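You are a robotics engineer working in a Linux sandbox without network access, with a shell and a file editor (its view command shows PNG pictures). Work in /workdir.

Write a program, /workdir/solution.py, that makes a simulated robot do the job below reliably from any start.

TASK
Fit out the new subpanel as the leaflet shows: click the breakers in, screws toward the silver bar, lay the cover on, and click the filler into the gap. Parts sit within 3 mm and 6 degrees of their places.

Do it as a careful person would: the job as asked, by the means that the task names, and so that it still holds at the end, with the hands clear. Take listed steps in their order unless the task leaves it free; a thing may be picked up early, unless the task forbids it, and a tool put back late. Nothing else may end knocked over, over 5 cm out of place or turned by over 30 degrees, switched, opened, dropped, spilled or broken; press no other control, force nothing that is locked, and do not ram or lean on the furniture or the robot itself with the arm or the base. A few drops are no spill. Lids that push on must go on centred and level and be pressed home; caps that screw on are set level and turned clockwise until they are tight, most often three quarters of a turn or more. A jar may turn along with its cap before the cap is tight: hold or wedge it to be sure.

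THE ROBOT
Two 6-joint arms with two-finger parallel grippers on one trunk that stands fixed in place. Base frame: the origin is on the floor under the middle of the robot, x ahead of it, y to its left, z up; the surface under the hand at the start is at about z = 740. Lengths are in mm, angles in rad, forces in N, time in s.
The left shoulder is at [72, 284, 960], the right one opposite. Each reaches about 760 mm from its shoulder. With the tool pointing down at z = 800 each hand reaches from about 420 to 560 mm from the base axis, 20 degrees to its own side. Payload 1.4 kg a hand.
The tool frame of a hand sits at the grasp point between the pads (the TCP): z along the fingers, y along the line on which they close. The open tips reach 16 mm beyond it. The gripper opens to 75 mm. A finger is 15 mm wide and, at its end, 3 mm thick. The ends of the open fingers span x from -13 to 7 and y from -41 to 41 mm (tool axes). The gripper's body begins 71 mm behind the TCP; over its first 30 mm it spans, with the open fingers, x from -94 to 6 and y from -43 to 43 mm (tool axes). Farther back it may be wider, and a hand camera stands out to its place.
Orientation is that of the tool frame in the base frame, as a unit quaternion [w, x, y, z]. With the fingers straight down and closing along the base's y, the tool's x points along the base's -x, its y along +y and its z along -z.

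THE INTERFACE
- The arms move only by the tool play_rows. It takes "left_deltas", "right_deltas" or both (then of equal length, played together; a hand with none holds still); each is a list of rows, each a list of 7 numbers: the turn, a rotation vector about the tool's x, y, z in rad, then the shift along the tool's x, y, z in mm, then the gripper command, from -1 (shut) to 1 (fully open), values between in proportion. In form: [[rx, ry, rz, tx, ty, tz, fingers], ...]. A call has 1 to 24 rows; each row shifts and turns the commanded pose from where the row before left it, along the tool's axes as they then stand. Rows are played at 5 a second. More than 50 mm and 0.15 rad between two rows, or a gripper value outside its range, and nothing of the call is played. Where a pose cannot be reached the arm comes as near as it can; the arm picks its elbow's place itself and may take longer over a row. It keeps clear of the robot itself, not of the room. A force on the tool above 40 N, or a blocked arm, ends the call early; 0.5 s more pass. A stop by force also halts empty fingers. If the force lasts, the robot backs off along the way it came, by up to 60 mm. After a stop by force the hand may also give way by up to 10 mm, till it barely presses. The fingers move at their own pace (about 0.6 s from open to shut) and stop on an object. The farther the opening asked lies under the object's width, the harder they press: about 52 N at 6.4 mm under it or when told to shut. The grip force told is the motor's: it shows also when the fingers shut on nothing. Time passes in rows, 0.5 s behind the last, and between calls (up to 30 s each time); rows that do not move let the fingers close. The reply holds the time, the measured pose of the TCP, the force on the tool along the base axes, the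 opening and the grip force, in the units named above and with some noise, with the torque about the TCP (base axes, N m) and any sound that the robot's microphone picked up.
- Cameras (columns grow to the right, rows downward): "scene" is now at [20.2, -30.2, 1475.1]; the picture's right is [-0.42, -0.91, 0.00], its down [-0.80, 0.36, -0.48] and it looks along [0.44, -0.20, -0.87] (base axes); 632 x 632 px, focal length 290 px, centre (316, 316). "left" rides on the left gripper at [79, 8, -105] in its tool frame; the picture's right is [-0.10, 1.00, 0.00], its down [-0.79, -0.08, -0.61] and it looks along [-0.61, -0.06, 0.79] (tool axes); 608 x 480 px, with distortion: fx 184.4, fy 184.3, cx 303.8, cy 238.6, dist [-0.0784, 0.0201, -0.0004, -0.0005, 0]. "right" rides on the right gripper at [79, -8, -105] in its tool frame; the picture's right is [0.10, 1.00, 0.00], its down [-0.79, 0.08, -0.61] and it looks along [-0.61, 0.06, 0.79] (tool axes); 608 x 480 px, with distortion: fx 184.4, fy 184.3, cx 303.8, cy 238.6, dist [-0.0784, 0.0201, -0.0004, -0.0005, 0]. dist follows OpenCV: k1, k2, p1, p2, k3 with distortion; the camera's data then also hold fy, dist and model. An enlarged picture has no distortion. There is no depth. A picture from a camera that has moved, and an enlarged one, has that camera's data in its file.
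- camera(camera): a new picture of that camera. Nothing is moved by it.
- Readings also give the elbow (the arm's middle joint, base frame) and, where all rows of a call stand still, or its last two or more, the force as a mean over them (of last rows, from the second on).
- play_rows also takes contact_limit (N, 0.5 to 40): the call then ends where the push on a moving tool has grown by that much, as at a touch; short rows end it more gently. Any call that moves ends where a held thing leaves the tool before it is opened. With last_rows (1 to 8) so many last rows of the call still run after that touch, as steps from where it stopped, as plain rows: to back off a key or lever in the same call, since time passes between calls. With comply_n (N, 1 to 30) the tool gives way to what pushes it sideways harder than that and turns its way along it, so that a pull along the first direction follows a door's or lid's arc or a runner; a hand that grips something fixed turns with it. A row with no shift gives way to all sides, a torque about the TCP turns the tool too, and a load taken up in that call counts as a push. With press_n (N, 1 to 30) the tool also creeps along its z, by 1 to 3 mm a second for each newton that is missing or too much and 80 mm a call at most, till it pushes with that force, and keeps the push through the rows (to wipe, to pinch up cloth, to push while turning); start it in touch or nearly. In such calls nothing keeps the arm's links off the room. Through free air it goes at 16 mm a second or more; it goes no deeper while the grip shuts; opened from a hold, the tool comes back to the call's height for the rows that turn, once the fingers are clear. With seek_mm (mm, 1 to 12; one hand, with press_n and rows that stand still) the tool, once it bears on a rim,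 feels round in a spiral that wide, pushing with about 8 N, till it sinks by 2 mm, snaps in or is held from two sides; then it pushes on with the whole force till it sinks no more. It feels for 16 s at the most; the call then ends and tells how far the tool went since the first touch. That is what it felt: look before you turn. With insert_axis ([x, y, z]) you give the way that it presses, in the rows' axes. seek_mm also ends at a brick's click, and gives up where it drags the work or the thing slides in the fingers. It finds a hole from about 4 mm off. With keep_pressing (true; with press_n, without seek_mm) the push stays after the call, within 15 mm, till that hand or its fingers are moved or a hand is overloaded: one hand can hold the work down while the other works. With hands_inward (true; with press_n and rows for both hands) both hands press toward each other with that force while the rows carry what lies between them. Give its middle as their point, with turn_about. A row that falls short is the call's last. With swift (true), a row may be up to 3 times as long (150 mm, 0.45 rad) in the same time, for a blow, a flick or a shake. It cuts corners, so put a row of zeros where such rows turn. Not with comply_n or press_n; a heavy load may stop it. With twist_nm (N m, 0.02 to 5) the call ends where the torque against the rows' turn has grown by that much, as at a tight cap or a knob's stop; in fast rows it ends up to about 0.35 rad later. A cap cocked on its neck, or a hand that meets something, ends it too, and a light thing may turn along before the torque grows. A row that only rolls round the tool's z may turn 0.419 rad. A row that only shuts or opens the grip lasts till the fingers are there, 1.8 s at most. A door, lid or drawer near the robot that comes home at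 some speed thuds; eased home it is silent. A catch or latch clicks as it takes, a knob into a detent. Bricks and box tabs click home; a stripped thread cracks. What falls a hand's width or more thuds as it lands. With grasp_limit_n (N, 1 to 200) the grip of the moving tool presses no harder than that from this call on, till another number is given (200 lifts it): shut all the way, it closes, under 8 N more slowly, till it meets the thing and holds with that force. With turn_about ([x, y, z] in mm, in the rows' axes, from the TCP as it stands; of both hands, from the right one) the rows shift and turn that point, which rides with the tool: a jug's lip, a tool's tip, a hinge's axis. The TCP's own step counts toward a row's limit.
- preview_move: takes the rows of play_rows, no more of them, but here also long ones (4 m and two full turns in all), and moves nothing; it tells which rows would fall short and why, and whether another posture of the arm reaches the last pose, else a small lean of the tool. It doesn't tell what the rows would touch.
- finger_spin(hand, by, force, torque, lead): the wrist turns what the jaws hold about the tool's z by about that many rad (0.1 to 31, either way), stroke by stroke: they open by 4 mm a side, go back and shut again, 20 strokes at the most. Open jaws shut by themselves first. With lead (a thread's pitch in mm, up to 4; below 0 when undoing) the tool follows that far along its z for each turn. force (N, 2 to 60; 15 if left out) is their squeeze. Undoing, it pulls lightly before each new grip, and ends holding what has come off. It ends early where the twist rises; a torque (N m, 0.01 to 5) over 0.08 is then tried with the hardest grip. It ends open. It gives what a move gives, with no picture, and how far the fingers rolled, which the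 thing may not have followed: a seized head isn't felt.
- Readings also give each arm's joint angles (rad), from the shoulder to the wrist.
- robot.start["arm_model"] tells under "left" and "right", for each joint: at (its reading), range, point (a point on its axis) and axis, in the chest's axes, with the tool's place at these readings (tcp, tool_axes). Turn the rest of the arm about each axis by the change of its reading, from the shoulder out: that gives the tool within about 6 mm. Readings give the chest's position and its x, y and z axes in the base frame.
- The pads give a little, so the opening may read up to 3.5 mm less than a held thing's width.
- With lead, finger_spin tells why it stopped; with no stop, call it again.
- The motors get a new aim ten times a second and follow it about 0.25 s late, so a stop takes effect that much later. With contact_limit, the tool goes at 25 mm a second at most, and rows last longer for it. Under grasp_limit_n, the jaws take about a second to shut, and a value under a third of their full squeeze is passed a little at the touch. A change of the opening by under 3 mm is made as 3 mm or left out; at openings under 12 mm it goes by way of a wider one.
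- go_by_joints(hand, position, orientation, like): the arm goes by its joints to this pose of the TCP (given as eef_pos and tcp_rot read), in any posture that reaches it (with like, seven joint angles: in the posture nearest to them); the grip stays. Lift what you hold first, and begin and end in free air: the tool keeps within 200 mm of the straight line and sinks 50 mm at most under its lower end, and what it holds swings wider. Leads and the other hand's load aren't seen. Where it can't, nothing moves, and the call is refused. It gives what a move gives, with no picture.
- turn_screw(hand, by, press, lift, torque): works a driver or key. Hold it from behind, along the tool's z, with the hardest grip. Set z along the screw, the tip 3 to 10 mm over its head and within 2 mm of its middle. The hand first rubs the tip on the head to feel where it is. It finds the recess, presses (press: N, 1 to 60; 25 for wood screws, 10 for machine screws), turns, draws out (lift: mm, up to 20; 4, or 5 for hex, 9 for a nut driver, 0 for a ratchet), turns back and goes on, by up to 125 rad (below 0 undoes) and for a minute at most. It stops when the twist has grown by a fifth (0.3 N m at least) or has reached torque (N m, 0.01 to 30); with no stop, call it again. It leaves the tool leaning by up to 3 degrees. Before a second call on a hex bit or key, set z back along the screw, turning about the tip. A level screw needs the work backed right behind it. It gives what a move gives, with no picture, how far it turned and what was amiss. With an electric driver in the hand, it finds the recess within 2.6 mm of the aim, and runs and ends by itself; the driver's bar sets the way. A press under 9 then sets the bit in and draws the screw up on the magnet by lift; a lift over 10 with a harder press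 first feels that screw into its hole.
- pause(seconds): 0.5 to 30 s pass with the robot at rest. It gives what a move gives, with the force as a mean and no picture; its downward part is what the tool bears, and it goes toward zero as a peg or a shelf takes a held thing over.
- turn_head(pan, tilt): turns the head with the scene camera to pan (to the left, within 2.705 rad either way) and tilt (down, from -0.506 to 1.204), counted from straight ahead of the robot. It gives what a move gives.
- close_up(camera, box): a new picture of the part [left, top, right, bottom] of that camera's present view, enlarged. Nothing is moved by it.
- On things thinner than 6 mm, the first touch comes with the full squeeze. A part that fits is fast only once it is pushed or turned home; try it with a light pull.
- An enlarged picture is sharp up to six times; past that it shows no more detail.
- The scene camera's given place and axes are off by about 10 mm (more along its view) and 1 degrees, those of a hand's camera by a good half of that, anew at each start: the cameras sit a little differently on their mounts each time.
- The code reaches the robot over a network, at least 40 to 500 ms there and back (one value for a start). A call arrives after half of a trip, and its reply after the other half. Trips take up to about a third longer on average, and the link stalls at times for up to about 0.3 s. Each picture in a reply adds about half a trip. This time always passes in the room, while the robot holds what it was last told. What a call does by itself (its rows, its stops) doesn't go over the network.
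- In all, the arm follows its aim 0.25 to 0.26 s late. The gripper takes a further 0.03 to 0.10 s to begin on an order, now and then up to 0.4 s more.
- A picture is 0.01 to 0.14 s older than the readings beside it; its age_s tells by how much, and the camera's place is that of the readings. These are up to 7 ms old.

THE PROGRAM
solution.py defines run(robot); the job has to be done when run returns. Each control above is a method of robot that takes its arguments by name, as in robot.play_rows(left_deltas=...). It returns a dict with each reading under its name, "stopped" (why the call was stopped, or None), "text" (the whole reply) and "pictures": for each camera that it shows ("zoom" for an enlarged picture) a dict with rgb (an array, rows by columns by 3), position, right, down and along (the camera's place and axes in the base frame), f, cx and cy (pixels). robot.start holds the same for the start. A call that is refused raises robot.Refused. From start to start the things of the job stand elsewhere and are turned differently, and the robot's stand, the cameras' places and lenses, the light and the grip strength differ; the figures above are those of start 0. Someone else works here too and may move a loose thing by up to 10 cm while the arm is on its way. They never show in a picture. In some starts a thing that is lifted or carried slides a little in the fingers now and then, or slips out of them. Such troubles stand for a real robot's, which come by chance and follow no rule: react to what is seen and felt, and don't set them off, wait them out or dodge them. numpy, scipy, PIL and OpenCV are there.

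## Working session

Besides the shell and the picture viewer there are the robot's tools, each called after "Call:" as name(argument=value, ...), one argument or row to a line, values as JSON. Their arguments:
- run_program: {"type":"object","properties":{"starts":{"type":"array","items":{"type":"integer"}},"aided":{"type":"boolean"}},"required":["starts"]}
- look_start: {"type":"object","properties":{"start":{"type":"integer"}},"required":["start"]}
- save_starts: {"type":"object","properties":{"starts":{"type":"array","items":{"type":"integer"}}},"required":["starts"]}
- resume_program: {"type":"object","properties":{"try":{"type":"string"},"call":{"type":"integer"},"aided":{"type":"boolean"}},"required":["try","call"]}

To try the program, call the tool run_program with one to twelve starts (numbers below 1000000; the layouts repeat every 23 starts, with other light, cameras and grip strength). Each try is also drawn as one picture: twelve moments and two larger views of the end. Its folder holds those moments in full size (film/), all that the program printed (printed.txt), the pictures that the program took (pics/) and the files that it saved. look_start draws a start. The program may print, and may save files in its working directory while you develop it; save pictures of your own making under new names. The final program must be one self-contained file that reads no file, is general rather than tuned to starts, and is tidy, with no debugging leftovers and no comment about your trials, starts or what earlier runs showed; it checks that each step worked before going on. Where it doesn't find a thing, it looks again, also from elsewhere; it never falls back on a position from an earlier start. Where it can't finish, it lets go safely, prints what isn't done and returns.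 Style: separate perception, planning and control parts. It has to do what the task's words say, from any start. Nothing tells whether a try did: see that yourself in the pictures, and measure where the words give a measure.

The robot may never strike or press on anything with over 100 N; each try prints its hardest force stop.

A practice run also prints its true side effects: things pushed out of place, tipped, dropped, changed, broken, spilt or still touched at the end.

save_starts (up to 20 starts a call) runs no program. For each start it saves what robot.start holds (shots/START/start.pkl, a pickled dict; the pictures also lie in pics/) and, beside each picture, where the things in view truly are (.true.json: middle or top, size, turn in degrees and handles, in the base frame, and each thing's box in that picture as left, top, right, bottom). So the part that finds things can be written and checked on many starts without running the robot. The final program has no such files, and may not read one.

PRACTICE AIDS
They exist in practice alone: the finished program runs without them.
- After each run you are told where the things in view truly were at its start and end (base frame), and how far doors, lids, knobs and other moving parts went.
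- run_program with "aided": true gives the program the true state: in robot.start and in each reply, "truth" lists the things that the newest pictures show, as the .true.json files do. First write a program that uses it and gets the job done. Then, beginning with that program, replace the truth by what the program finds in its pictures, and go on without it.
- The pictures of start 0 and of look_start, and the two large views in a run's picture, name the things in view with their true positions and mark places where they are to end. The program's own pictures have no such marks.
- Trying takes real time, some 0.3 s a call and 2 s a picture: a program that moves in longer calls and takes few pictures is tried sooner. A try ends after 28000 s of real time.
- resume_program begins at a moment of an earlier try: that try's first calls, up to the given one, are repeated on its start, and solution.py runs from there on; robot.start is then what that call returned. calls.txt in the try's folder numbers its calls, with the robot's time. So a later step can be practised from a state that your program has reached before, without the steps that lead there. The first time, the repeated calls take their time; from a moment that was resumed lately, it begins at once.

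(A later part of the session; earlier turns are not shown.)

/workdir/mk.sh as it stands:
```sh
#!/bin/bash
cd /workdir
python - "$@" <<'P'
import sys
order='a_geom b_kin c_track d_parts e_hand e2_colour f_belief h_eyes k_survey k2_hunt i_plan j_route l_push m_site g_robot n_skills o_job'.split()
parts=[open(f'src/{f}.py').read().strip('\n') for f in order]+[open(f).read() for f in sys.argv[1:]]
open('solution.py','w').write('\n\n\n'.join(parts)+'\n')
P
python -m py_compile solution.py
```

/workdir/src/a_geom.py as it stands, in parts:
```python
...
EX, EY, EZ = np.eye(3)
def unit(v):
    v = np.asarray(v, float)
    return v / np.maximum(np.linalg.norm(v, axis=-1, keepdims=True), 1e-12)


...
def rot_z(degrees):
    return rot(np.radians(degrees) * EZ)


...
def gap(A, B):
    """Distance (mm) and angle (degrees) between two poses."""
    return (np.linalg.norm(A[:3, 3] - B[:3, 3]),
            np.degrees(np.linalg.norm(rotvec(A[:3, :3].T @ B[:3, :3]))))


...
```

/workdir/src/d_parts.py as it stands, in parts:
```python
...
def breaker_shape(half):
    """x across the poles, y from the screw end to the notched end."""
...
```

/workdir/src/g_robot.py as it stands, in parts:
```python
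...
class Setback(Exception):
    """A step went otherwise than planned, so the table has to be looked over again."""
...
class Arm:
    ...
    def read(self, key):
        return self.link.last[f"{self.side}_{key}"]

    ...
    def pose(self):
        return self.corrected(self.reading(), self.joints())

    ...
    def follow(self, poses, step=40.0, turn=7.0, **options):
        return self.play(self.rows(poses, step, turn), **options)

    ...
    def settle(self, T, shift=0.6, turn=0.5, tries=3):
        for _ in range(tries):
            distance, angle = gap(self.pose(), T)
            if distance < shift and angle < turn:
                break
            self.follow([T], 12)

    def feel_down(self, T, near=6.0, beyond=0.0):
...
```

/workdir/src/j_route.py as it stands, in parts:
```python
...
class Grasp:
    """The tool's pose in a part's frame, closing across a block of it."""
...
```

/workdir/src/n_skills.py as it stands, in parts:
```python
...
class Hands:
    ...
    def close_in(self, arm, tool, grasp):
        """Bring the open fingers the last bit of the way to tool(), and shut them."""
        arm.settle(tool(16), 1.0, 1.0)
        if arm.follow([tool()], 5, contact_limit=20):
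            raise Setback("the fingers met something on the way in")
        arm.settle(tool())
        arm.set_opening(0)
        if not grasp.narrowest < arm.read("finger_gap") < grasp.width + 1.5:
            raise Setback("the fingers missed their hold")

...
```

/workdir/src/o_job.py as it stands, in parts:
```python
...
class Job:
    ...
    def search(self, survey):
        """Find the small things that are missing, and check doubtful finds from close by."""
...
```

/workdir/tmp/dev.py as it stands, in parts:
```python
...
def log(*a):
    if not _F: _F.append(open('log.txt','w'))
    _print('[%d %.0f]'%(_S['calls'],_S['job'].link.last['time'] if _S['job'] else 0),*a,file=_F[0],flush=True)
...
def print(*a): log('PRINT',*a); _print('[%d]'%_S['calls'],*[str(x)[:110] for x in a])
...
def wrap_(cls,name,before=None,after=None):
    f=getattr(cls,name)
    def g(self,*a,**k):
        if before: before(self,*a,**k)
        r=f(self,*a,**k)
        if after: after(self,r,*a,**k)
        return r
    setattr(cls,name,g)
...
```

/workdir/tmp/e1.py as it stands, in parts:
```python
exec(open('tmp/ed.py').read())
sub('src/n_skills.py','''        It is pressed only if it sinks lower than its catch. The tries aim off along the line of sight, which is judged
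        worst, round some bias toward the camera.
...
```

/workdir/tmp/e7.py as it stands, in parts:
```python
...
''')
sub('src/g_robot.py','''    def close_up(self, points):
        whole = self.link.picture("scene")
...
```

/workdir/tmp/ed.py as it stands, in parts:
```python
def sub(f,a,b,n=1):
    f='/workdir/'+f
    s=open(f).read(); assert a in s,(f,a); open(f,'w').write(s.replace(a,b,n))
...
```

View /workdir/tmp/a.png

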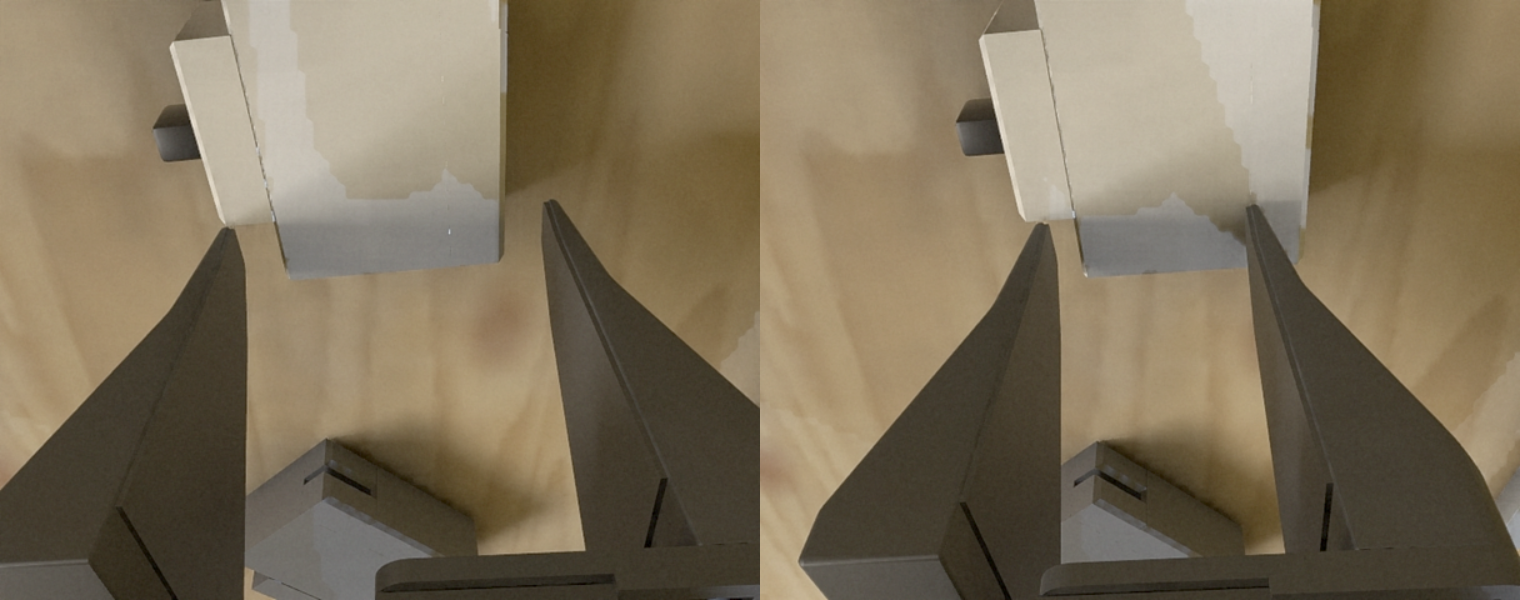

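```bash
cd /workdir && for s in 55 70; do grep "turn_head" runs/078_start$s/calls.txt | awk '{printf "%s@%d ", $1,$2}'; echo; done; grep -v "bear" runs/074_start40/log.txt | awk -F'[][ ]' '$2>=510 && $2<=526' | cut -c1-220
```

```text
3@10 90@151 370@442 441@523 493@580 595@679 648@738 699@796 752@853 862@1021 920@1092 1021@1219 1116@1345 1202@1438 1325@1569 1478@1743 1571@1848 1697@2003 1716@2022 
7@14 137@220 255@389 344@501 474@672 568@817 628@896 722@1015 784@1103 878@1220 962@1339 982@1391 1002@1445 1021@1493 1041@1542 1060@1591 1078@1638 1096@1684 1115@1731 1135@1779 1153@1823 1172@1870 1192@1923 1211@1976 1229@2027 1249@2080 1269@2134 1287@2187 1306@2239 1326@2294 1345@2344 1363@2391 1383@2440 1402@2487 1419@2529 1438@2575 1458@2623 
[510 723]     look head leaflet #72 sc 0.96 least 0.96 merit 0.96 moved [ 0. -0. -0.] 0.0deg   
[510 723]     look head panel #72 sc 0.74 least 0.74 merit 0.74 moved [ 0.6 -0.9  0.1] 0.4deg   
[510 723]     look head cover #72 sc 0.67 least 0.67 merit 0.66 moved [ 0.1  0.  -0.4] 0.3deg   
[510 723]     look head filler #72 sc 0.83 least 0.83 merit 0.83 moved [-0.  0.  0.] 0.0deg   
[510 723]     look head fifteen #72 sc 0.82 least 0.82 merit 0.82 moved [ 0.1 -0.  -0.1] 0.2deg sure 1.7 0.40  
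[510 723]     look head twenty #72 sc 0.72 least 0.72 merit 0.72 moved [-0.   0.1 -0. ] 0.1deg sure 1.4 0.40  
[510 723]     look head fifteen #72 sc 0.80 least 0.80 merit 0.80 moved [ 0.   0.  -0.1] 0.2deg sure 3.2 0.40  
[510 723]     look head twenty #72 sc 0.71 least 0.71 merit 0.71 moved [ 0.1  0.  -0. ] 0.2deg sure 3.2 0.40  
[510 723]   survey [('lea', [901, -16]), ('pan', [537, -65]), ('cov', [814, 352]), ('fil', [481, -381]), ('fif', [667, -384]), ('twe', [290, 167]), ('fif', [298, -348]), ('twe', [361, -151])]
[510 723]   pick right twenty N+58/152 [ 360.7 -151.1  752.6]
[513 734]     look right twenty #73 sc 0.67 least 0.67 merit 0.66 moved [-1.9  0.7 -0.9] 1.3deg sure 3.8 0.40 col t1.1 f7.3 g6.1 d8.1  
[517 740]     look right twenty #74 sc 0.54 least 0.54 merit 0.54 moved [-1.  -0.4 -0. ] 0.4deg sure 4.4 0.40 col t1.1 f7.3 g6.3 d8.1  
[522 745]    ! right stopped in row 1 (right hand): the force on the tool passed its limit at 40 N (the readings are from after the stop); the commanded pose is now the measured one [] [-0.2, 1.1, -1.4] 41.4
[523 747]     opening 58 -> 58.4 [-0.5, 0.4, 0.2]
[524 749] PRINT Setback: the right arm was held up
```

View /workdir/runs/078_start55/film.png

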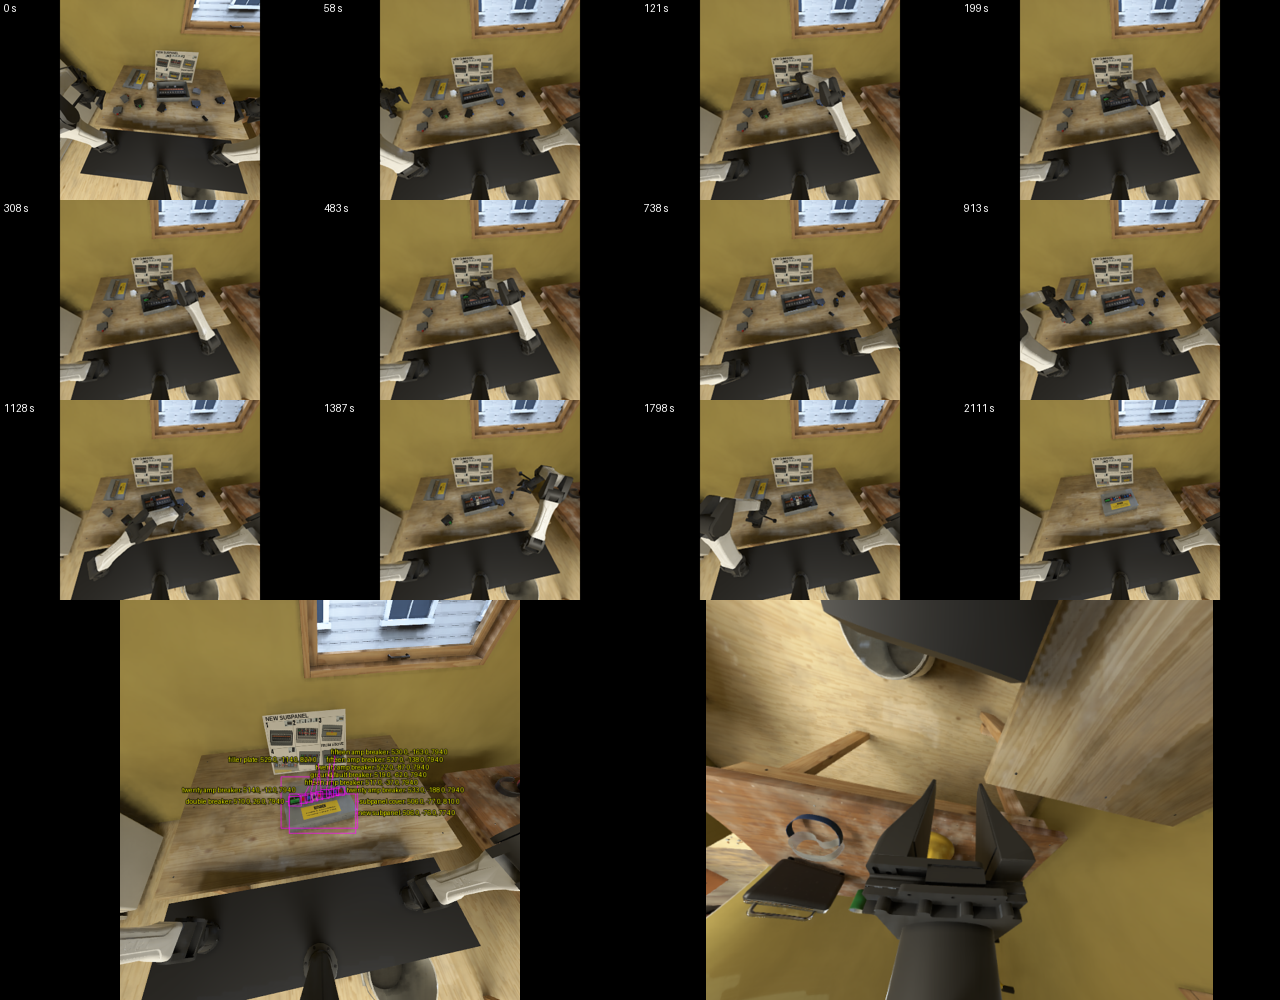

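```bash
cd /workdir && python - <<'E'
exec(open('tmp/ed.py').read())
sub('src/g_robot.py','''        for _ in range(tries):
            distance, angle = gap(self.pose(), T)
            if distance < shift and angle < turn:
                break
            self.follow([T], 12)
''','''        """Make up what is left to a pose, but do not lean on a thing in the way. Gives whether the way was free."""
        for _ in range(tries):
            distance, angle = gap(self.pose(), T)
            if distance < shift and angle < turn:
                break
            self.follow([T], 12)
            short = (self.pose() - T)[:3, 3]
            if np.linalg.norm(short) > max(0.6 * distance, 2.5) and unit(short) @ self.read("force") > 10:
                return False
        return True
''')
sub('src/n_skills.py','''        arm.settle(tool(16), 1.0, 1.0)
        if arm.follow([tool()], 5, contact_limit=20):
            raise Setback("the fingers met something on the way in")
        arm.settle(tool())
''','''        if not arm.settle(tool(16), 1.0, 1.0) or arm.follow([tool()], 5, contact_limit=20) or not arm.settle(tool()):
            raise Setback("the fingers met something on the way in")
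''')
E
cat >> tmp/dev.py <<'E'
wrap_(Arm,'settle',None,lambda s,r,T,*a:r or log('    SETTLE blocked',s.side,(s.pose()-T)[:3,3],s.read('force')))
E
grep -n "def breaker_shape" -A16 src/d_parts.py; cat > tmp/t2.py <<'E'
exec(open('tmp/lib.py').read())
np.set_printoptions(precision=1,suppress=True,linewidth=200)
for half in (12.6,25.2):
    shape=breaker_shape(half); body,nose,toggle=shape.blocks
    for margin in (3,4,5,6):
        out=[]
        for flip, side, end, lean in itertools.product((False,), (1,), (1, -1), (0, 20, 35, 48)):
            approach = rot_z(side * end * lean) @ (-side * EX)
            anchor = np.array([side * (body.half[0] - 13), end * 27, 26])
            g=Grasp(body, 2, approach, flip, anchor, end * EY, [nose, toggle], margin=margin); out.append((end,lean,g.area,round(float(g.footprint[1]),1)))
        print(half,margin,out)
        out=[]
        for flip, side, end, lean in itertools.product((True,), (1,), (1, -1), (0, 20, 35, 48)):
            approach = rot_z(side * end * lean) @ (-side * EX)
            anchor = np.array([side * (body.half[0] - 13), end * 27, 26])
            g=Grasp(body, 2, approach, flip, anchor, end * EY, [nose, toggle], margin=margin); out.append((end,lean,g.area,round(float(g.footprint[1]),1)))
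        print('   flip',out)
E
python tmp/t2.py; ./mk.sh tmp/dev.py tmp/cfg.py; cat tmp/cfg.py
```

```text
64:def breaker_shape(half):
65-    """x across the poles, y from the screw end to the notched end."""
66-    blocks = [Block(sym(half), sym(38), (0, 52), bevel=(0.2, 1.2, 0.2)),
67-              Block(sym(half), sym(21), (52, 64), bevel=(0.4, 1.2, 0.2)),
68-              Block(sym(half - 6), (-7.4, 1.4), (64, 75), bevel=0.4)]
69-    marks = []
70-    for x in ([0] if half < 20 else sym(PITCH / 2)):
71-        marks += patch((x - 4.5, x + 4.5), -38.05, (29, 39), side=-1)
72-    return Shape(blocks, marks, 3.0)
73-
74-
75-def cover_shape():
76-    """Laid out like the panel beneath it."""
77-    X, near, far, wall, plate, top = 131.4, -8.9, 39.4, 1.5, 9.5, 21.3
78-    blocks = [Block(sym(157), (-105, near + wall), (0, plate)), Block(sym(157), (far - wall, 105), (0, plate)),
79-              Block((-157, wall - X), sym(105), (0, plate)), Block((X - wall, 157), sym(105), (0, plate)),
80-              Block(sym(X), (near, near + wall), (plate, top)), Block(sym(X), (far - wall, far), (plate, top)),
12.6 3 [(1, 0, np.int64(231), 31.0), (1, 20, np.int64(197), 31.0), (1, 35, np.int64(180), 31.0), (1, 48, np.int64(166), 31.0), (-1, 0, np.int64(58), -32.5), (-1, 20, np.int64(145), -32.0), (-1, 35, np.int64(196), -31.5), (-1, 48, np.int64(202), -31.0)]
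   flip [(1, 0, np.int64(58), 32.5), (1, 20, np.int64(145), 32.0), (1, 35, np.int64(196), 31.5), (1, 48, np.int64(202), 31.0), (-1, 0, np.int64(231), -31.0), (-1, 20, np.int64(197), -31.0), (-1, 35, np.int64(180), -31.0), (-1, 48, np.int64(166), -31.0)]
12.6 4 [(1, 0, np.int64(218), 31.5), (1, 20, np.int64(181), 31.5), (1, 35, np.int64(162), 31.5), (1, 48, np.int64(147), 31.5), (-1, 0, np.int64(42), -33.5), (-1, 20, np.int64(122), -32.5), (-1, 35, np.int64(181), -32.0), (-1, 48, np.int64(188), -31.5)]
   flip [(1, 0, np.int64(42), 33.5), (1, 20, np.int64(122), 32.5), (1, 35, np.int64(181), 32.0), (1, 48, np.int64(188), 31.5), (-1, 0, np.int64(218), -31.5), (-1, 20, np.int64(181), -31.5), (-1, 35, np.int64(162), -31.5), (-1, 48, np.int64(147), -31.5)]
12.6 5 [(1, 0, np.int64(203), 32.0), (1, 20, np.int64(164), 32.0), (1, 35, np.int64(144), 32.0), (1, 48, np.int64(129), 32.0), (-1, 0, np.int64(31), -34.0), (-1, 20, np.int64(102), -33.0), (-1, 35, np.int64(164), -32.5), (-1, 48, np.int64(173), -32.0)]
   flip [(1, 0, np.int64(31), 34.0), (1, 20, np.int64(102), 33.0), (1, 35, np.int64(164), 32.5), (1, 48, np.int64(173), 32.0), (-1, 0, np.int64(203), -32.0), (-1, 20, np.int64(164), -32.0), (-1, 35, np.int64(144), -32.0), (-1, 48, np.int64(129), -32.0)]
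12.6 6 [(1, 0, np.int64(187), 32.5), (1, 20, np.int64(146), 32.5), (1, 35, np.int64(125), 32.5), (1, 48, np.int64(112), 32.5), (-1, 0, np.int64(22), -34.5), (-1, 20, np.int64(86), -33.5), (-1, 35, np.int64(146), -33.0), (-1, 48, np.int64(157), -32.5)]
   flip [(1, 0, np.int64(22), 34.5), (1, 20, np.int64(86), 33.5), (1, 35, np.int64(146), 33.0), (1, 48, np.int64(157), 32.5), (-1, 0, np.int64(187), -32.5), (-1, 20, np.int64(146), -32.5), (-1, 35, np.int64(125), -32.5), (-1, 48, np.int64(112), -32.5)]
25.2 3 [(1, 0, np.int64(230), 31.0), (1, 20, np.int64(195), 31.0), (1, 35, np.int64(178), 31.0), (1, 48, np.int64(167), 31.0), (-1, 0, np.int64(55), -33.0), (-1, 20, np.int64(142), -32.0), (-1, 35, np.int64(194), -31.5), (-1, 48, np.int64(199), -31.0)]
   flip [(1, 0, np.int64(55), 33.0), (1, 20, np.int64(142), 32.0), (1, 35, np.int64(194), 31.5), (1, 48, np.int64(199), 31.0), (-1, 0, np.int64(230), -31.0), (-1, 20, np.int64(195), -31.0), (-1, 35, np.int64(178), -31.0), (-1, 48, np.int64(167), -31.0)]
25.2 4 [(1, 0, np.int64(217), 31.5), (1, 20, np.int64(179), 31.5), (1, 35, np.int64(160), 31.5), (1, 48, np.int64(148), 31.5), (-1, 0, np.int64(40), -33.5), (-1, 20, np.int64(118), -32.5), (-1, 35, np.int64(179), -32.0), (-1, 48, np.int64(185), -31.5)]
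   flip [(1, 0, np.int64(40), 33.5), (1, 20, np.int64(118), 32.5), (1, 35, np.int64(179), 32.0), (1, 48, np.int64(185), 31.5), (-1, 0, np.int64(217), -31.5), (-1, 20, np.int64(179), -31.5), (-1, 35, np.int64(160), -31.5), (-1, 48, np.int64(148), -31.5)]
25.2 5 [(1, 0, np.int64(203), 32.0), (1, 20, np.int64(162), 32.0), (1, 35, np.int64(142), 32.0), (1, 48, np.int64(129), 32.0), (-1, 0, np.int64(29), -34.0), (-1, 20, np.int64(101), -33.0), (-1, 35, np.int64(162), -32.5), (-1, 48, np.int64(170), -32.0)]
   flip [(1, 0, np.int64(29), 34.0), (1, 20, np.int64(101), 33.0), (1, 35, np.int64(162), 32.5), (1, 48, np.int64(170), 32.0), (-1, 0, np.int64(203), -32.0), (-1, 20, np.int64(162), -32.0), (-1, 35, np.int64(142), -32.0), (-1, 48, np.int64(129), -32.0)]
25.2 6 [(1, 0, np.int64(187), 32.5), (1, 20, np.int64(145), 32.5), (1, 35, np.int64(124), 32.5), (1, 48, np.int64(111), 32.5), (-1, 0, np.int64(21), -35.0), (-1, 20, np.int64(82), -33.5), (-1, 35, np.int64(144), -33.0), (-1, 48, np.int64(154), -32.5)]
   flip [(1, 0, np.int64(21), 35.0), (1, 20, np.int64(82), 33.5), (1, 35, np.int64(144), 33.0), (1, 48, np.int64(154), 32.5), (-1, 0, np.int64(187), -32.5), (-1, 20, np.int64(145), -32.5), (-1, 35, np.int64(124), -32.5), (-1, 48, np.int64(111), -32.5)]
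```

Call:
run_program(
  starts=[55,70,74],
  aided=true,
)

```text
start 55: the program ran to its end; ended at 1896 s after 1704 calls; force stops 3, the hardest at 40 N; side effects: none; picture: runs/080_start55/film.png
truly, at the start (base frame, mm): new subpanel middle [595.0, -61.0, 774.0], turned -84.0 degrees; subpanel cover middle [778.0, 352.0, 750.0], turned -7.0 degrees; double breaker middle [430.0, 240.0, 765.0], turned -128.0 degrees; twenty amp breaker middle [346.0, 418.0, 752.0], turned -142.0 degrees; fifteen amp breaker middle [408.0, 20.0, 752.0], turned -87.0 degrees; ground fault breaker middle [672.0, 162.0, 752.0], turned -51.0 degrees; twenty amp breaker middle [488.0, 391.0, 752.0], turned -15.0 degrees; fifteen amp breaker middle [538.0, -533.0, 752.0], turned -131.0 degrees; fifteen amp breaker middle [476.0, -290.0, 752.0], turned -148.0 degrees; twenty amp breaker middle [644.0, -318.0, 752.0], turned 11.0 degrees; filler plate middle [346.0, -350.0, 750.0], turned 127.0 degrees
truly, at the end (base frame, mm): new subpanel middle [435.0, -98.0, 774.0], turned -83.0 degrees; subpanel cover middle [436.0, -97.0, 810.0], turned -83.0 degrees; double breaker middle [438.0, 4.0, 794.0], turned -84.0 degrees; twenty amp breaker middle [451.0, -109.0, 794.0], turned -84.0 degrees; fifteen amp breaker middle [446.0, -59.0, 794.0], turned -84.0 degrees; ground fault breaker middle [448.0, -84.0, 794.0], turned -84.0 degrees; twenty amp breaker middle [443.0, -34.0, 794.0], turned -84.0 degrees; fifteen amp breaker middle [460.0, -185.0, 794.0], turned -84.0 degrees; fifteen amp breaker middle [457.0, -159.0, 794.0], turned -84.0 degrees; twenty amp breaker middle [463.0, -210.0, 794.0], turned -84.0 degrees; filler plate middle [455.0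, -133.0, 821.0], turned 96.0 degrees
[398] Setback: the right arm was held up
[450] Setback: the right arm was held up
[503] Setback: the right arm was held up
[560] Setback: the right arm was held up
[612] Setback: the right arm was held up
[668] Setback: the right arm was held up
[766] Setback: the right arm was held up
[1704] The subpanel is fitted out.
[1704] FINISHED real 1359

start 70: the program ran to its end; ended at 1999 s after 1584 calls; force stops 0; side effects: none; picture: runs/080_start70/film.png
truly, at the start (base frame, mm): new subpanel middle [586.0, -29.0, 774.0], turned 82.0 degrees; subpanel cover middle [743.0, 353.0, 750.0], turned -62.0 degrees; double breaker middle [358.0, 256.0, 765.0], turned -146.0 degrees; twenty amp breaker middle [486.0, 331.0, 752.0], turned 6.0 degrees; fifteen amp breaker middle [595.0, -497.0, 752.0], turned -126.0 degrees; ground fault breaker middle [414.0, 144.0, 752.0], turned -69.0 degrees; twenty amp breaker middle [378.0, 43.0, 752.0], turned 12.0 degrees; fifteen amp breaker middle [382.0, -92.0, 752.0], turned -11.0 degrees; fifteen amp breaker middle [456.0, -258.0, 752.0], turned 47.0 degrees; twenty amp breaker middle [405.0, -441.0, 752.0], turned 7.0 degrees; filler plate middle [557.0, -359.0, 750.0], turned 75.0 degrees
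truly, at the end (base frame, mm): new subpanel middle [510.0, -2.0, 774.0], turned 84.0 degrees; subpanel cover middle [510.0, -3.0, 810.0], turned 84.0 degrees; double breaker middle [485.0, -102.0, 794.0], turned 84.0 degrees; twenty amp breaker middle [507.0, 113.0, 794.0], turned 84.0 degrees; fifteen amp breaker middle [504.0, 88.0, 794.0], turned 85.0 degrees; ground fault breaker middle [494.0, -13.0, 794.0], turned 84.0 degrees; twenty amp breaker middle [489.0, -64.0, 794.0], turned 84.0 degrees; fifteen amp breaker middle [502.0, 62.0, 794.0], turned 84.0 degrees; fifteen amp breaker middle [491.0, -39.0, 794.0], turned 84.0 degrees; twenty amp breaker middle [497.0, 12.0, 794.0], turned 84.0 degrees; filler plate middle [499.0, 36.0, 821.0], turned -96.0 degrees
[1374] Setback: the cover slipped out of the fingers
[1584] The subpanel is fitted out.
[1584] FINISHED real 1307

start 74: the program ran to its end; ended at 1549 s after 1332 calls; force stops 0; side effects: none; picture: runs/080_start74/film.png
truly, at the start (base frame, mm): new subpanel middle [455.0, -227.0, 774.0], turned -10.0 degrees; subpanel cover middle [776.0, 146.0, 750.0], turned -95.0 degrees; double breaker middle [496.0, 255.0, 765.0], turned 34.0 degrees; twenty amp breaker middle [514.0, -3.0, 752.0], turned -106.0 degrees; fifteen amp breaker middle [540.0, -665.0, 752.0], turned -44.0 degrees; ground fault breaker middle [521.0, 178.0, 752.0], turned -147.0 degrees; twenty amp breaker middle [379.0, 60.0, 752.0], turned 11.0 degrees; fifteen amp breaker middle [493.0, -554.0, 752.0], turned 151.0 degrees; fifteen amp breaker middle [394.0, -695.0, 752.0], turned -113.0 degrees; twenty amp breaker middle [488.0, -446.0, 752.0], turned 110.0 degrees; filler plate middle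 [723.0, -606.0, 750.0], turned -125.0 degrees
truly, at the end (base frame, mm): new subpanel middle [455.0, -227.0, 774.0], turned -10.0 degrees; subpanel cover middle [456.0, -228.0, 810.0], turned -10.0 degrees; double breaker middle [358.0, -195.0, 794.0], turned -10.0 degrees; twenty amp breaker middle [395.0, -202.0, 794.0], turned -10.0 degrees; fifteen amp breaker middle [420.0, -206.0, 794.0], turned -10.0 degrees; ground fault breaker middle [445.0, -210.0, 794.0], turned -10.0 degrees; twenty amp breaker middle [570.0, -232.0, 794.0], turned -10.0 degrees; fifteen amp breaker middle [545.0, -228.0, 794.0], turned -10.0 degrees; fifteen amp breaker middle [520.0, -224.0, 794.0], turned -10.0 degrees; twenty amp breaker middle [470.0, -215.0, 794.0], turned -10.0 degrees; filler plate middle [496.0, -219.0, 821.0], turned -10.0 degrees
[1332] The subpanel is fitted out.
[1332] FINISHED real 1013
```

```bash
cd /workdir; cp tmp/final_v3.py solution.py; grep -h "SETTLE" runs/080_*/log.txt | cut -c1-150; awk -F'[][ ]' '$2>=290 && $2<=505' runs/080_start55/log.txt | grep -v "look head\|inhand\|look right\|look left" | cut -c1-230 | head -90
```

```text
[290 356]       bear 8.5 [-5.1, -3.6, 8.8] [-0.2, -0.07, -0.11] [-1.1 -2.1 -1. ] [-0.4  0.9  0.5]
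[291 356]       bear 11.0 [3.2, -1.3, 7.8] [-0.15, -0.06, -0.12] [-0.7 -3.  -1.9] [-0.2  0.8  0.8]
[292 357]       bear 13.5 [-2.2, -1.2, 10.2] [-0.02, -0.1, -0.03] [ 0.5 -2.8 -3.3] [-0.6  0.8  0.6]
[293 358]       bear 16.0 [-1.5, -2.6, 14.4] [-0.13, -0.29, -0.22] [ 0.3 -4.3 -4.2] [-0.6  1.4  0.6]
[294 359]       bear 18.5 [0.4, -1.0, 16.9] [-0.07, -0.11, -0.1] [ 1.  -4.4 -5.5] [-0.4  1.2  0.8]
[295 360]       bear 21.0 [-1.7, -0.4, 18.6] [-0.08, -0.18, -0.14] [ 1.8 -4.2 -5.7] [-0.4  1.5  0.8]
[296 360]       bear 23.5 [-2.5, -1.1, 21.4] [-0.17, -0.29, -0.28] [ 2.  -5.7 -7.5] [-0.7  1.3  0.9]
[297 361]       bear 26.0 [5.1, 0.5, 23.6] [-0.38, 0.25, 0.3] [ 2.8 -7.1 -8.7] [-0.8  1.6  0.6]
[298 362]       bear 28.5 [2.1, 0.3, 26.0] [-0.25, 0.02, 0.12] [  4.2  -6.6 -10. ] [-1.   1.4  0.4]
[299 363]       bear 31.0 [-2.4, 0.2, 25.7] [0.08, -0.12, -0.02] [  6.   -7.2 -13.3] [-1.4  1.2  0.2]
[300 364]       bear 33.5 [4.8, 1.6, 31.5] [-0.34, 0.29, 0.47] [  6.6  -7.9 -15.3] [-1.6  0.9 -0. ]
[301 364]       bear 36.0 [-1.9, -1.0, 34.1] [-0.08, -0.2, -0.07] [  7.1  -7.7 -16.3] [-1.7  1.  -0.1]
[302 365]       bear 36.0 [-4.2, 0.1, 35.6] [-0.26, -0.33, -0.13] [  7.   -8.2 -16.6] [-1.7  1.  -0.1]
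[303 366]       bear 0.0 [-1.6, -5.8, 23.7] [0.25, -0.23, -0.6] [ 1.3 -6.7 -8.2] [-0.9  1.   1.3]
[304 368]       bear -1.0 [2.8, -0.4, 10.8] [0.23, 0.18, -0.22] [ 0.4 -2.6 -4.2] [-0.3 -0.1  1.3]
[305 368]       bear -1.0 [0.0, -1.0, 7.0] [0.29, 0.08, -0.03] [ 0.3 -1.1 -2.5] [-0.1 -0.8  1.2]
[306 369]       bear -1.0 [-1.1, -0.8, 4.6] [0.33, 0.04, -0.07] [ 1.3 -0.2 -1.3] [-0.1 -1.2  1.1]
[307 370]       bear -1.0 [-0.5, 0.2, 0.8] [0.18, 0.14, 0.01] [ 1.4  0.3 -0.2] [-0.1 -1.5  1. ]
[307 370]     pressed 0 [ 1.4  0.3 -0.2] [-0.1 -1.5  1. ] F [-0.5, 0.2, 0.8]
[308 371]       bear -7.0 [-4.9, -0.1, 0.0] [0.16, 0.09, -0.01] [1.1 0.5 1.6] [ 0.2 -1.7  0.9]
[309 372]       bear -7.0 [-4.9, -1.5, -1.2] [0.08, 0.02, -0.03] [-1.  -0.4  3.4] [ 0.5 -1.7  1.5]
[310 372]       bear -7.0 [1.5, 0.0, -3.0] [-0.1, -0.01, -0.05] [-1.7 -1.1  4.4] [ 0.6 -1.6  1.6]
[318 381]     feel left -0.4 [-0.2, 0.0, -0.9]
[319 381]     rel [ 0.5 -0.  42.2] [ 0.2  0.4 -0.2]
[324 387]     feel left -0.6 [-1.8, -0.8, 0.6]
[325 387]     rel [ 1.2  0.3 15.3] [-0.2 -0.3 -0.1]
[336 396]     feel left 1.0 [-4.1, -2.0, -0.1]
[336 396]     lowered [-0.7 -0.5  1.1] [-0.1  0.3  0.1] F [-4.1, -2.0, -0.1]
[337 397]       bear 6.0 [-3.5, -4.5, 8.2] [-0.36, -0.05, -0.1] [-0.9 -1.6 -0.4] [-0.1  0.3  0.5]
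[338 398]       bear 8.5 [-1.7, -2.1, 4.5] [-0.09, -0.12, -0.07] [-0.5 -1.8 -0.9] [0.  0.5 0.5]
[339 398]       bear 11.0 [0.7, -3.0, 10.1] [-0.2, -0.1, -0.06] [ 0.3 -3.1 -2.8] [0.1 0.8 0.5]
[340 399]       bear 13.5 [-1.3, -0.6, 10.4] [-0.03, -0.1, -0.04] [ 1.6 -2.9 -3.5] [-0.3  0.8  0.3]
[341 400]       bear 16.0 [2.6, -1.7, 14.0] [-0.09, -0.07, -0.15] [ 1.2 -3.9 -4.6] [-0.4  1.1  0.6]
[342 401]       bear 18.5 [2.2, 0.0, 16.2] [-0.01, 0.0, -0.02] [ 1.8 -3.7 -5.1] [-0.4  1.5  0.3]
[343 402]       bear 21.0 [-3.0, 0.0, 16.1] [0.26, -0.12, 0.05] [ 3.2 -3.5 -5.9] [-0.5  1.3  0.1]
[344 402]       bear 23.5 [-0.3, -0.6, 22.2] [-0.19, -0.23, -0.21] [ 3.6 -6.2 -8.1] [-0.9  1.4  0.3]
[345 403]       bear 26.0 [-1.5, -2.4, 26.0] [-0.29, -0.13, -0.24] [ 4.1 -6.4 -9.1] [-0.9  1.6  0. ]
[346 404]       bear 28.5 [2.6, 1.0, 25.0] [-0.17, 0.0, 0.01] [  5.7  -6.4 -10.2] [-1.1  1.5  0. ]
[347 405]       bear 31.0 [2.0, 1.7, 25.6] [0.0, 0.15, 0.25] [  7.2  -7.  -13.5] [-1.4  1.3 -0.3]
[348 406]       bear 33.5 [3.7, 0.2, 31.0] [-0.09, 0.26, 0.44] [  6.8  -8.  -15.5] [-1.6  1.1 -0.4]
[349 406]       bear 36.0 [-3.6, 0.9, 32.3] [-0.03, -0.21, -0.11] [  8.1  -7.2 -16.1] [-1.7  1.1 -0.6]
[350 407]       bear 36.0 [0.0, 1.9, 33.8] [-0.03, 0.12, 0.13] [  8.2  -7.9 -16.8] [-1.6  1.  -0.7]
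[351 408]       bear 0.0 [-4.6, -6.8, 26.1] [-0.07, -0.29, -0.41] [ 2.2 -5.6 -8.9] [-1.1  1.1  0.9]
[352 409]       bear -1.0 [1.6, -2.8, 16.2] [0.06, 0.09, -0.36] [ 1.2 -2.6 -4.8] [-0.5  0.1  1.1]
[353 410]       bear -1.0 [-2.9, -1.3, 7.1] [0.2, 0.04, 0.01] [ 1.2 -0.3 -2.3] [-0.2 -0.4  0.6]
[354 411]       bear -1.0 [-0.8, -1.3, 4.0] [0.24, 0.05, -0.03] [ 0.9 -0.5 -1. ] [-0.1 -1.   1. ]
[355 412]       bear -1.0 [-5.8, -1.6, 3.7] [0.2, 0.06, 0.02] [ 1.8  0.2 -0.8] [ 0.2 -1.1  0.8]
[355 412]     pressed 0 [ 1.8  0.2 -0.8] [ 0.2 -1.1  0.8] F [-5.8, -1.6, 3.7]
[356 413]       bear -7.0 [-0.5, 0.0, -3.1] [0.21, 0.07, -0.18] [ 0.5 -0.3  1.6] [ 0.5 -1.2  1.1]
[357 414]       bear -7.0 [-2.4, 2.2, -4.2] [0.24, -0.04, -0.25] [1.  0.5 2.6] [ 0.5 -1.6  1. ]
[358 414]       bear -7.0 [5.5, 0.6, -4.4] [-0.03, -0.01, -0.09] [-0.2 -0.   3.1] [ 0.5 -1.5  1.1]
[367 424]     feel left -0.4 [-0.8, 0.5, -2.7]
[369 425]     rel [ 2.2 -2.1 40.2] [-0.3 -1.   0.2]
[373 430]     feel left 0.4 [-4.0, -0.5, -1.5]
[375 430]     rel [ 2.  -2.9 13.7] [-0.4  0.6 -0.5]
[383 438]     feel left 0.5 [-5.3, 0.6, -0.5]
[383 438]     lowered [ 1.1 -2.   0.6] [0.2 0.2 0.3] F [-5.3, 0.6, -0.5]
[384 438]       bear 6.0 [-1.4, 1.7, 2.5] [-0.04, -0.04, -0.12] [ 0.2 -2.7 -2. ] [ 0.6 -0.1  0.9]
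[385 439]       bear 8.5 [-1.2, -0.1, 6.6] [-0.05, -0.03, -0.06] [-1.2 -4.4 -2.9] [0.6 0.3 0.9]
[386 440]       bear 11.0 [2.6, -0.1, 7.8] [-0.09, -0.08, -0.09] [-1.  -5.1 -4. ] [0.5 0.2 0.9]
[387 441]       bear 13.5 [2.8, 0.2, 9.1] [-0.14, 0.02, -0.07] [-0.1 -5.4 -5.1] [0.1 0.5 0.5]
[388 441]       bear 16.0 [-1.7, -0.8, 13.1] [0.0, -0.05, -0.05] [ 0.5 -5.7 -6.7] [-0.8  0.5 -0. ]
[389 442]       bear 18.5 [5.2, -0.9, 15.5] [-0.29, 0.28, 0.3] [ 0.7 -6.9 -7.7] [-0.8  0.7 -0.1]
[390 443]       bear 21.0 [0.1, -0.5, 18.2] [-0.07, -0.11, -0.06] [ 2.4 -5.4 -8.4] [-1.2  0.7 -0.5]
[391 444]       bear 23.5 [-2.0, -0.8, 21.4] [-0.17, -0.16, -0.15] [ 3.  -6.6 -9.7] [-1.4  0.8 -0.4]
[392 445]       bear 26.0 [2.7, 1.7, 21.8] [-0.05, 0.37, 0.54] [  3.   -8.3 -10.8] [-1.5  0.9 -0.4]
[393 445]       bear 28.5 [-0.1, -0.5, 25.6] [-0.1, -0.13, -0.09] [  3.9  -9.  -13.9] [-1.8  0.8 -0.6]
[394 446]       bear 31.0 [5.3, 2.3, 25.7] [-0.05, 0.42, 0.69] [  4.2  -9.8 -16.4] [-2.1  0.7 -0.9]
[395 447]       bear 33.5 [-0.8, 2.2, 30.8] [-0.02, 0.01, 0.08] [  5.7  -9.4 -18. ] [-2.2  0.5 -1.1]
[396 448]       bear 36.0 [3.9, 0.9, 35.1] [-0.42, 0.4, 0.59] [  5.8  -9.6 -18.7] [-2.2  0.7 -1.2]
[397 449]    ! right stopped in row 1 (right hand): the force on the tool passed its limit at 40 N (the readings are from after the stop); the commanded pose is now the measured one [] [-2.3, -2.1, 7.2] 41.9
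[398 452] PRINT Setback: the right arm was held up
[410 459]   survey [('lea', [890, -69]), ('pan', [445, -77]), ('cov', [786, 366]), ('fil', [351, -345]), ('twe', [347, 428]), ('fif', [545, -527]), ('gro', [679, 172]), ('twe', [491, 402]), ('fif', [448, -419]), ('fif', [586, -417
[410 459]   install right double N+45/204
[420 476]     feel left -0.4 [-5.3, -1.1, -2.1]
[421 476]     rel [ 0.7 -0.4 41.2] [-0.7 -0.8  0.3]
[426 482]     feel left -0.4 [-1.8, 0.3, -2.7]
[427 482]     rel [ 0.7 -0.3 14.9] [-0.1 -0.4  0.1]
[435 489]     feel left 0.3 [0.9, 0.0, -1.9]
[435 489]     lowered [-0.2 -0.4  0.3] [-0.2  0.1 -0.2] F [0.9, 0.0, -1.9]
[436 489]       bear 6.0 [4.5, 0.8, 2.1] [-0.21, 0.06, -0.09] [-1.1 -1.4 -1.1] [-0.6  0.3 -0. ]
[437 490]       bear 8.5 [-3.8, -0.7, 6.8] [-0.12, 0.0, 0.02] [ 0.5 -0.8 -2.7] [-1.3  0.4 -0.7]
[438 491]       bear 11.0 [-4.2, -1.4, 9.1] [-0.11, -0.11, -0.06] [-0.5 -2.4 -3.8] [-1.2  0.7 -0.4]
[439 492]       bear 13.5 [-1.0, -1.7, 10.8] [-0.11, -0.11, -0.1] [-0.8 -3.4 -5.2] [-0.7  0.8  0.3]
[440 492]       bear 16.0 [-1.5, -2.3, 13.6] [-0.13, -0.23, -0.06] [-0.  -4.3 -5.8] [-0.9  0.8  0.6]
[441 493]       bear 18.5 [1.8, 0.0, 16.5] [-0.29, 0.13, 0.13] [ 0.6 -4.9 -6.6] [-0.9  1.3  0.3]
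[442 494]       bear 21.0 [-2.0, -1.8, 20.2] [-0.25, -0.17, -0.09] [ 0.5 -5.1 -7.5] [-1.   1.4  0.3]
[443 495]       bear 23.5 [-1.3, -0.9, 22.8] [-0.28, -0.16, -0.24] [ 2.  -6.9 -9.5] [-1.3  1.2  0.2]
[444 496]       bear 26.0 [-1.2, -0.3, 24.0] [-0.23, -0.12, -0.08] [  1.8  -7.4 -10. ] [-1.4  1.4  0.2]
[445 496]       bear 28.5 [4.1, 0.7, 25.1] [-0.3, 0.23, 0.3] [  2.8  -8.  -11.7] [-1.6  1.3  0.1]
```

```bash
cd /workdir && python - <<'E'
import re,glob,collections,numpy as np
rows=[]
for f in sorted(glob.glob('/workdir/runs/0[5-8]*/log.txt')):
    cur=None; out=[]; last=None; top=0; snapped=False
    for l in open(f):
        m=re.search(r'install (\w+) (.*) (\S+)/\d+',l)
        if m: cur=(m[2],m[1][0]+m[3]); continue
        if 'lowered' in l: top=0; snapped=False; lastF=0; told=0
        if cur and 'snap' in l and '!' in l: snapped=True
        m=re.search(r'bear (\S+) \[(.*?)\]',l)
        if m and cur and float(m[1])>2:
            told=float(m[1]); top=max(top,eval(m[2])[2])
        if cur and ('pressed' in l or 'passed its limit' in l): out.append('%s%s %s:%.0f/%.0f%s'%('','D' if cur[0]=='double' else cur[0][:3],cur[1] if cur[0]=='double' else '',told,top,'' if snapped else 'X'))
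    if len(out)>5: print(f[14:25],'|',' '.join(o for o in out if o[0]=='D'),'|',' '.join(o.split(':')[1] for o in out if o[0]!='D'))
E
```

```text
054_start23 | D rN+0:16/12 | 21/18 18/17 21/17 18/15 14/12 16/12 14/11 18/16
054_start27 | D lN-12:18/21 | 21/18 16/11 18/19 16/16 16/15 21/18 14/13 18/16
054_start28 | D rN+0:24/22 | 18/17 11/10 18/19 16/13 18/16 14/13 24/20 18/17
054_start29 | D lN+0:21/18 | 16/16 21/22 16/13 14/14 14/13 16/17 18/19
054_start30 | D rN-45:21/19 | 31/26 16/17 18/17 14/11 18/16 16/14 18/18 18/16 14/16 36/36X 36/36
054_start33 | D rN+0:21/18 | 14/13 16/15 14/14 18/14 21/20 16/13 14/12 16/15
054_start34 | D rN+58:16/23 | 11/14 11/16 8/12 11/10 18/16 18/15 16/16 21/22
054_start49 | D lN-24:18/20 | 14/12 14/12 24/22 18/22 14/16 11/11 21/19 21/19 26/25
065_start16 | D lN-24:18/16 | 24/23 14/13 16/16 16/16 14/12 14/13 18/17 21/19
065_start17 | D rN+58:36/36 | 18/18 24/22 18/15 16/13 28/27 14/11 16/15 16/18 26/24
065_start19 | D lN-35:16/16 | 21/19 28/25 16/14 16/17 24/22 18/16 16/15 18/16 18/16 16/17
065_start5/ | D rN+0:14/13 | 16/17 18/17 18/18 21/17 18/17 11/11 24/22 16/14
074_start33 | D rN+0:21/18 | 14/14 16/14 16/16 16/12 18/18 14/12 14/14 36/34
074_start40 | D rN+58:36/37 | 14/12 16/17 24/21 24/21 16/14 16/17 16/15 18/16
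074_start52 | D lN+0:21/19 | 16/17 18/13 16/15 16/13 21/20 14/10 18/13
080_start55 | D rN+45:36/36X D rN+45:36/37X D rN+45:36/36X D rN+45:36/34X D rN+45:36/35X D rN+45:36/35X D rN+45:36/33X D rN+45:36/35X D lN-12:16/14 | 18/16 18/16 18/15 18/16 21/18 14/11 18/17 16/14 18/17
080_start70 | D rN-35:31/25 | 18/18 18/18 8/9 0/0 6/5X 18/16 28/26 18/26 14/14 21/16 21/21 24/22 24/21
080_start74 | D rN+0:21/19 | 16/18 0/0 6/9X 11/13 28/28 14/13 16/14 16/14 18/14 18/18 34/26
```

```bash
cd /workdir && python - <<'E'
import re,glob,collections,numpy as np
S=collections.defaultdict(list)
for f in sorted(glob.glob('/workdir/runs/0[3-8]*/log.txt')):
    cur=None; told=0; snapped=False
    for l in open(f):
        m=re.search(r'install (\w+) (.*) N(\S+)/\d+',l)
        if m: cur=(m[2] if m[2] in('double','filler') else 'single',abs(int(m[3]))); continue
        if 'lowered' in l: told=0; snapped=False
        if cur and 'snap' in l and '!' in l: snapped=True
        m=re.search(r'bear (\S+) \[(.*?)\]',l)
        if m and float(m[1])>2: told=float(m[1])
        if cur and ('pressed' in l or 'passed its limit' in l) and told: S[cur].append(told if snapped else 99)
for k in sorted(S): v=np.array(S[k]); print(k,len(v),'fail',(v==99).sum(),np.percentile(v[v<99],[50,90,100]) if (v<99).any() else '')
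E
grep -n "0/0\|pop" runs/080_start70/log.txt | head; grep -v "look \|inhand" runs/080_start74/log.txt | grep -B12 -A28 -m1 "pop" | cut -c1-150
```

```text
('double', 0) 14 fail 0 [21.   22.75 23.5 ]
('double', 12) 5 fail 0 [18.5 18.5 18.5]
('double', 24) 4 fail 0 [18.5  20.25 21.  ]
('double', 35) 2 fail 0 [23.5 29.5 31. ]
('double', 45) 14 fail 9 [28. 36. 36.]
('double', 58) 8 fail 0 [22. 36. 36.]
('filler', 0) 13 fail 0 [18.5 23.  31. ]
('filler', 12) 7 fail 0 [21. 36. 36.]
('filler', 24) 6 fail 1 [36. 36. 36.]
('filler', 35) 10 fail 3 [21. 30. 36.]
('filler', 45) 1 fail 0 [33.5 33.5 33.5]
('single', 0) 35 fail 0 [16.  21.  23.5]
('single', 12) 83 fail 0 [18.5 21.  26. ]
('single', 24) 24 fail 1 [18.5 23.5 28.5]
('single', 35) 31 fail 0 [16. 21. 28.]
('single', 45) 33 fail 1 [18.5  23.25 28.  ]
('single', 52) 20 fail 0 [16.   18.75 23.5 ]
('single', 58) 30 fail 0 [16. 21. 31.]
227:[457 616]    ! right None ['heard: pop'] [2.6, 1.5, 8.6] 41.1
246:[489 648]    ! right None ['heard: pop'] [-5.5, -3.2, 1.2] 41.0
267:[519 678]    ! right None ['heard: pop'] [-5.5, -3.9, 5.3] 41.0
[167 223]     opening 0 -> 41.3 [0.5, -0.2, -0.2]
[169 224]   set_down right [ 360.  -443.5  777.5] [0. 0. 1.]
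[181 240]     feel left -1.4 [-2.5, 2.3, 10.6]
[182 241]       bear 1.5 [-0.5, -2.7, 2.9] [-0.06, -0.16, 0.01] 
[183 242]     opening 58 -> 57.3 [-0.3, 0.3, 5.4]
[185 244]   pick right fifteen N-24/109 [ 363.8 -443.3  777.5]
[197 259]     opening 0 -> 41.0 [2.3, -0.4, -0.6]
[199 260]   install right fifteen N-24/109
[208 272]     feel left 0.5 [-0.3, -1.0, -0.4]
[209 272]     rel [-3.1 -1.1 42.1] [-0.3  0.2 -0.2]
[214 277]     feel left -0.4 [0.7, 0.1, 0.0]
[215 277]     rel [-2.6 -0.1 15.4] [-0.1 -0.1  0.1]
[222 284]    ! right None ['heard: pop'] [0.5, 0.2, 0.8] 41.0
[223 284]     feel left 0.5 [-5.3, -0.9, 2.3]
[223 284]     lowered [-0.6  0.   0.4] [-0.  -0.2 -0. ] F [-5.3, -0.9, 2.3]
[224 285]    ! right None ['heard: snap'] [-3.4, -0.2, -0.8] 41.0
[224 285]       bear 0.0 [-3.4, -0.2, -0.8] [-0.04, -0.42, 0.03] [-1.4 -0.   0.7] [-0.2  0.1 -0.1]
[225 286]       bear -1.0 [4.3, 1.1, 2.4] [-0.03, 0.0, -0.02] [-1.1 -0.8  0.6] [-0.1  0.   0.1]
[226 287]       bear -1.0 [4.3, 1.0, 0.3] [0.03, 0.01, 0.0] [-0.6  0.3  1.7] [-0.2  0.   0.2]
[226 287]     pressed 1 [-0.6  0.3  1.7] [-0.2  0.   0.2] F [4.3, 1.0, 0.3]
[227 288]       bear -7.0 [-2.1, -0.2, -3.7] [-0.01, -0.01, 0.1] [0.3 1.1 5.3] [-0.  -0.4 -0. ]
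[228 288]       bear -7.0 [-3.5, -0.4, -4.2] [0.05, -0.04, 0.02] [0.3 2.  7.8] [ 0.1 -0.2  0.3]
[237 298]     feel left 0.2 [3.8, 0.2, -0.7]
[238 298]     rel [-4.9 -0.2 41.7] [-0.3  0.9 -0.2]
[242 303]     feel left 0.5 [-7.1, -1.6, -0.6]
[243 303]     rel [-3.3 -0.2 16.9] [ 0.  -0.9  0.1]
[250 309]    ! right None ['heard: pop'] [-7.3, -0.9, -0.7] 41.0
[251 310]    ! right None ['heard: snap'] [-7.8, -2.0, 0.6] 41.0
[251 310]     feel left 0.3 [-7.8, -2.0, 0.6]
[251 310]     lowered [-1.2  0.6  0.3] [ 0.1 -0.3 -0.1] F [-7.8, -2.0, 0.6]
[252 311]    ! right None ['heard: pop'] [3.7, 0.1, 8.9] 41.0
[252 311]       bear 6.0 [3.7, 0.1, 8.9] [0.09, -0.02, 0.01] [-2.3 -0.5 -0.6] [-0.3 -0.1  0.1]
[253 312]       bear 0.0 [0.3, -1.0, -2.0] [0.06, -0.15, 0.0] [-0.7 -0.4  1.6] [-0.2 -0.3 -0.1]
[254 313]       bear -1.0 [-1.5, 0.3, -0.4] [0.02, -0.05, 0.0] [-0.2 -1.6  1.3] [-0.2 -0.2 -0.2]
[254 313]     pressed 0 [-0.2 -1.6  1.3] [-0.2 -0.2 -0.2] F [-1.5, 0.3, -0.4]
[255 314]       bear -7.0 [1.1, 0.2, -2.5] [-0.03, -0.06, 0.01] [-0.2 -0.9  3.6] [-0.3 -0.2 -0.1]
[256 314]       bear -7.0 [4.0, 0.8, -2.2] [0.02, 0.04, 0.02] [ 0.3 -0.4  6.6] [-0.2 -0.6 -0.1]
[264 324]     feel left 0.5 [-6.3, -2.0, -1.3]
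[266 324]     rel [-3.2 -0.  39.7] [-0.2  0.3 -0.1]
[271 330]     feel left 0.5 [-3.9, -0.1, -0.9]
[272 330]     rel [-0.3  0.9 16.9] [ 0.   0.1 -0.1]
```

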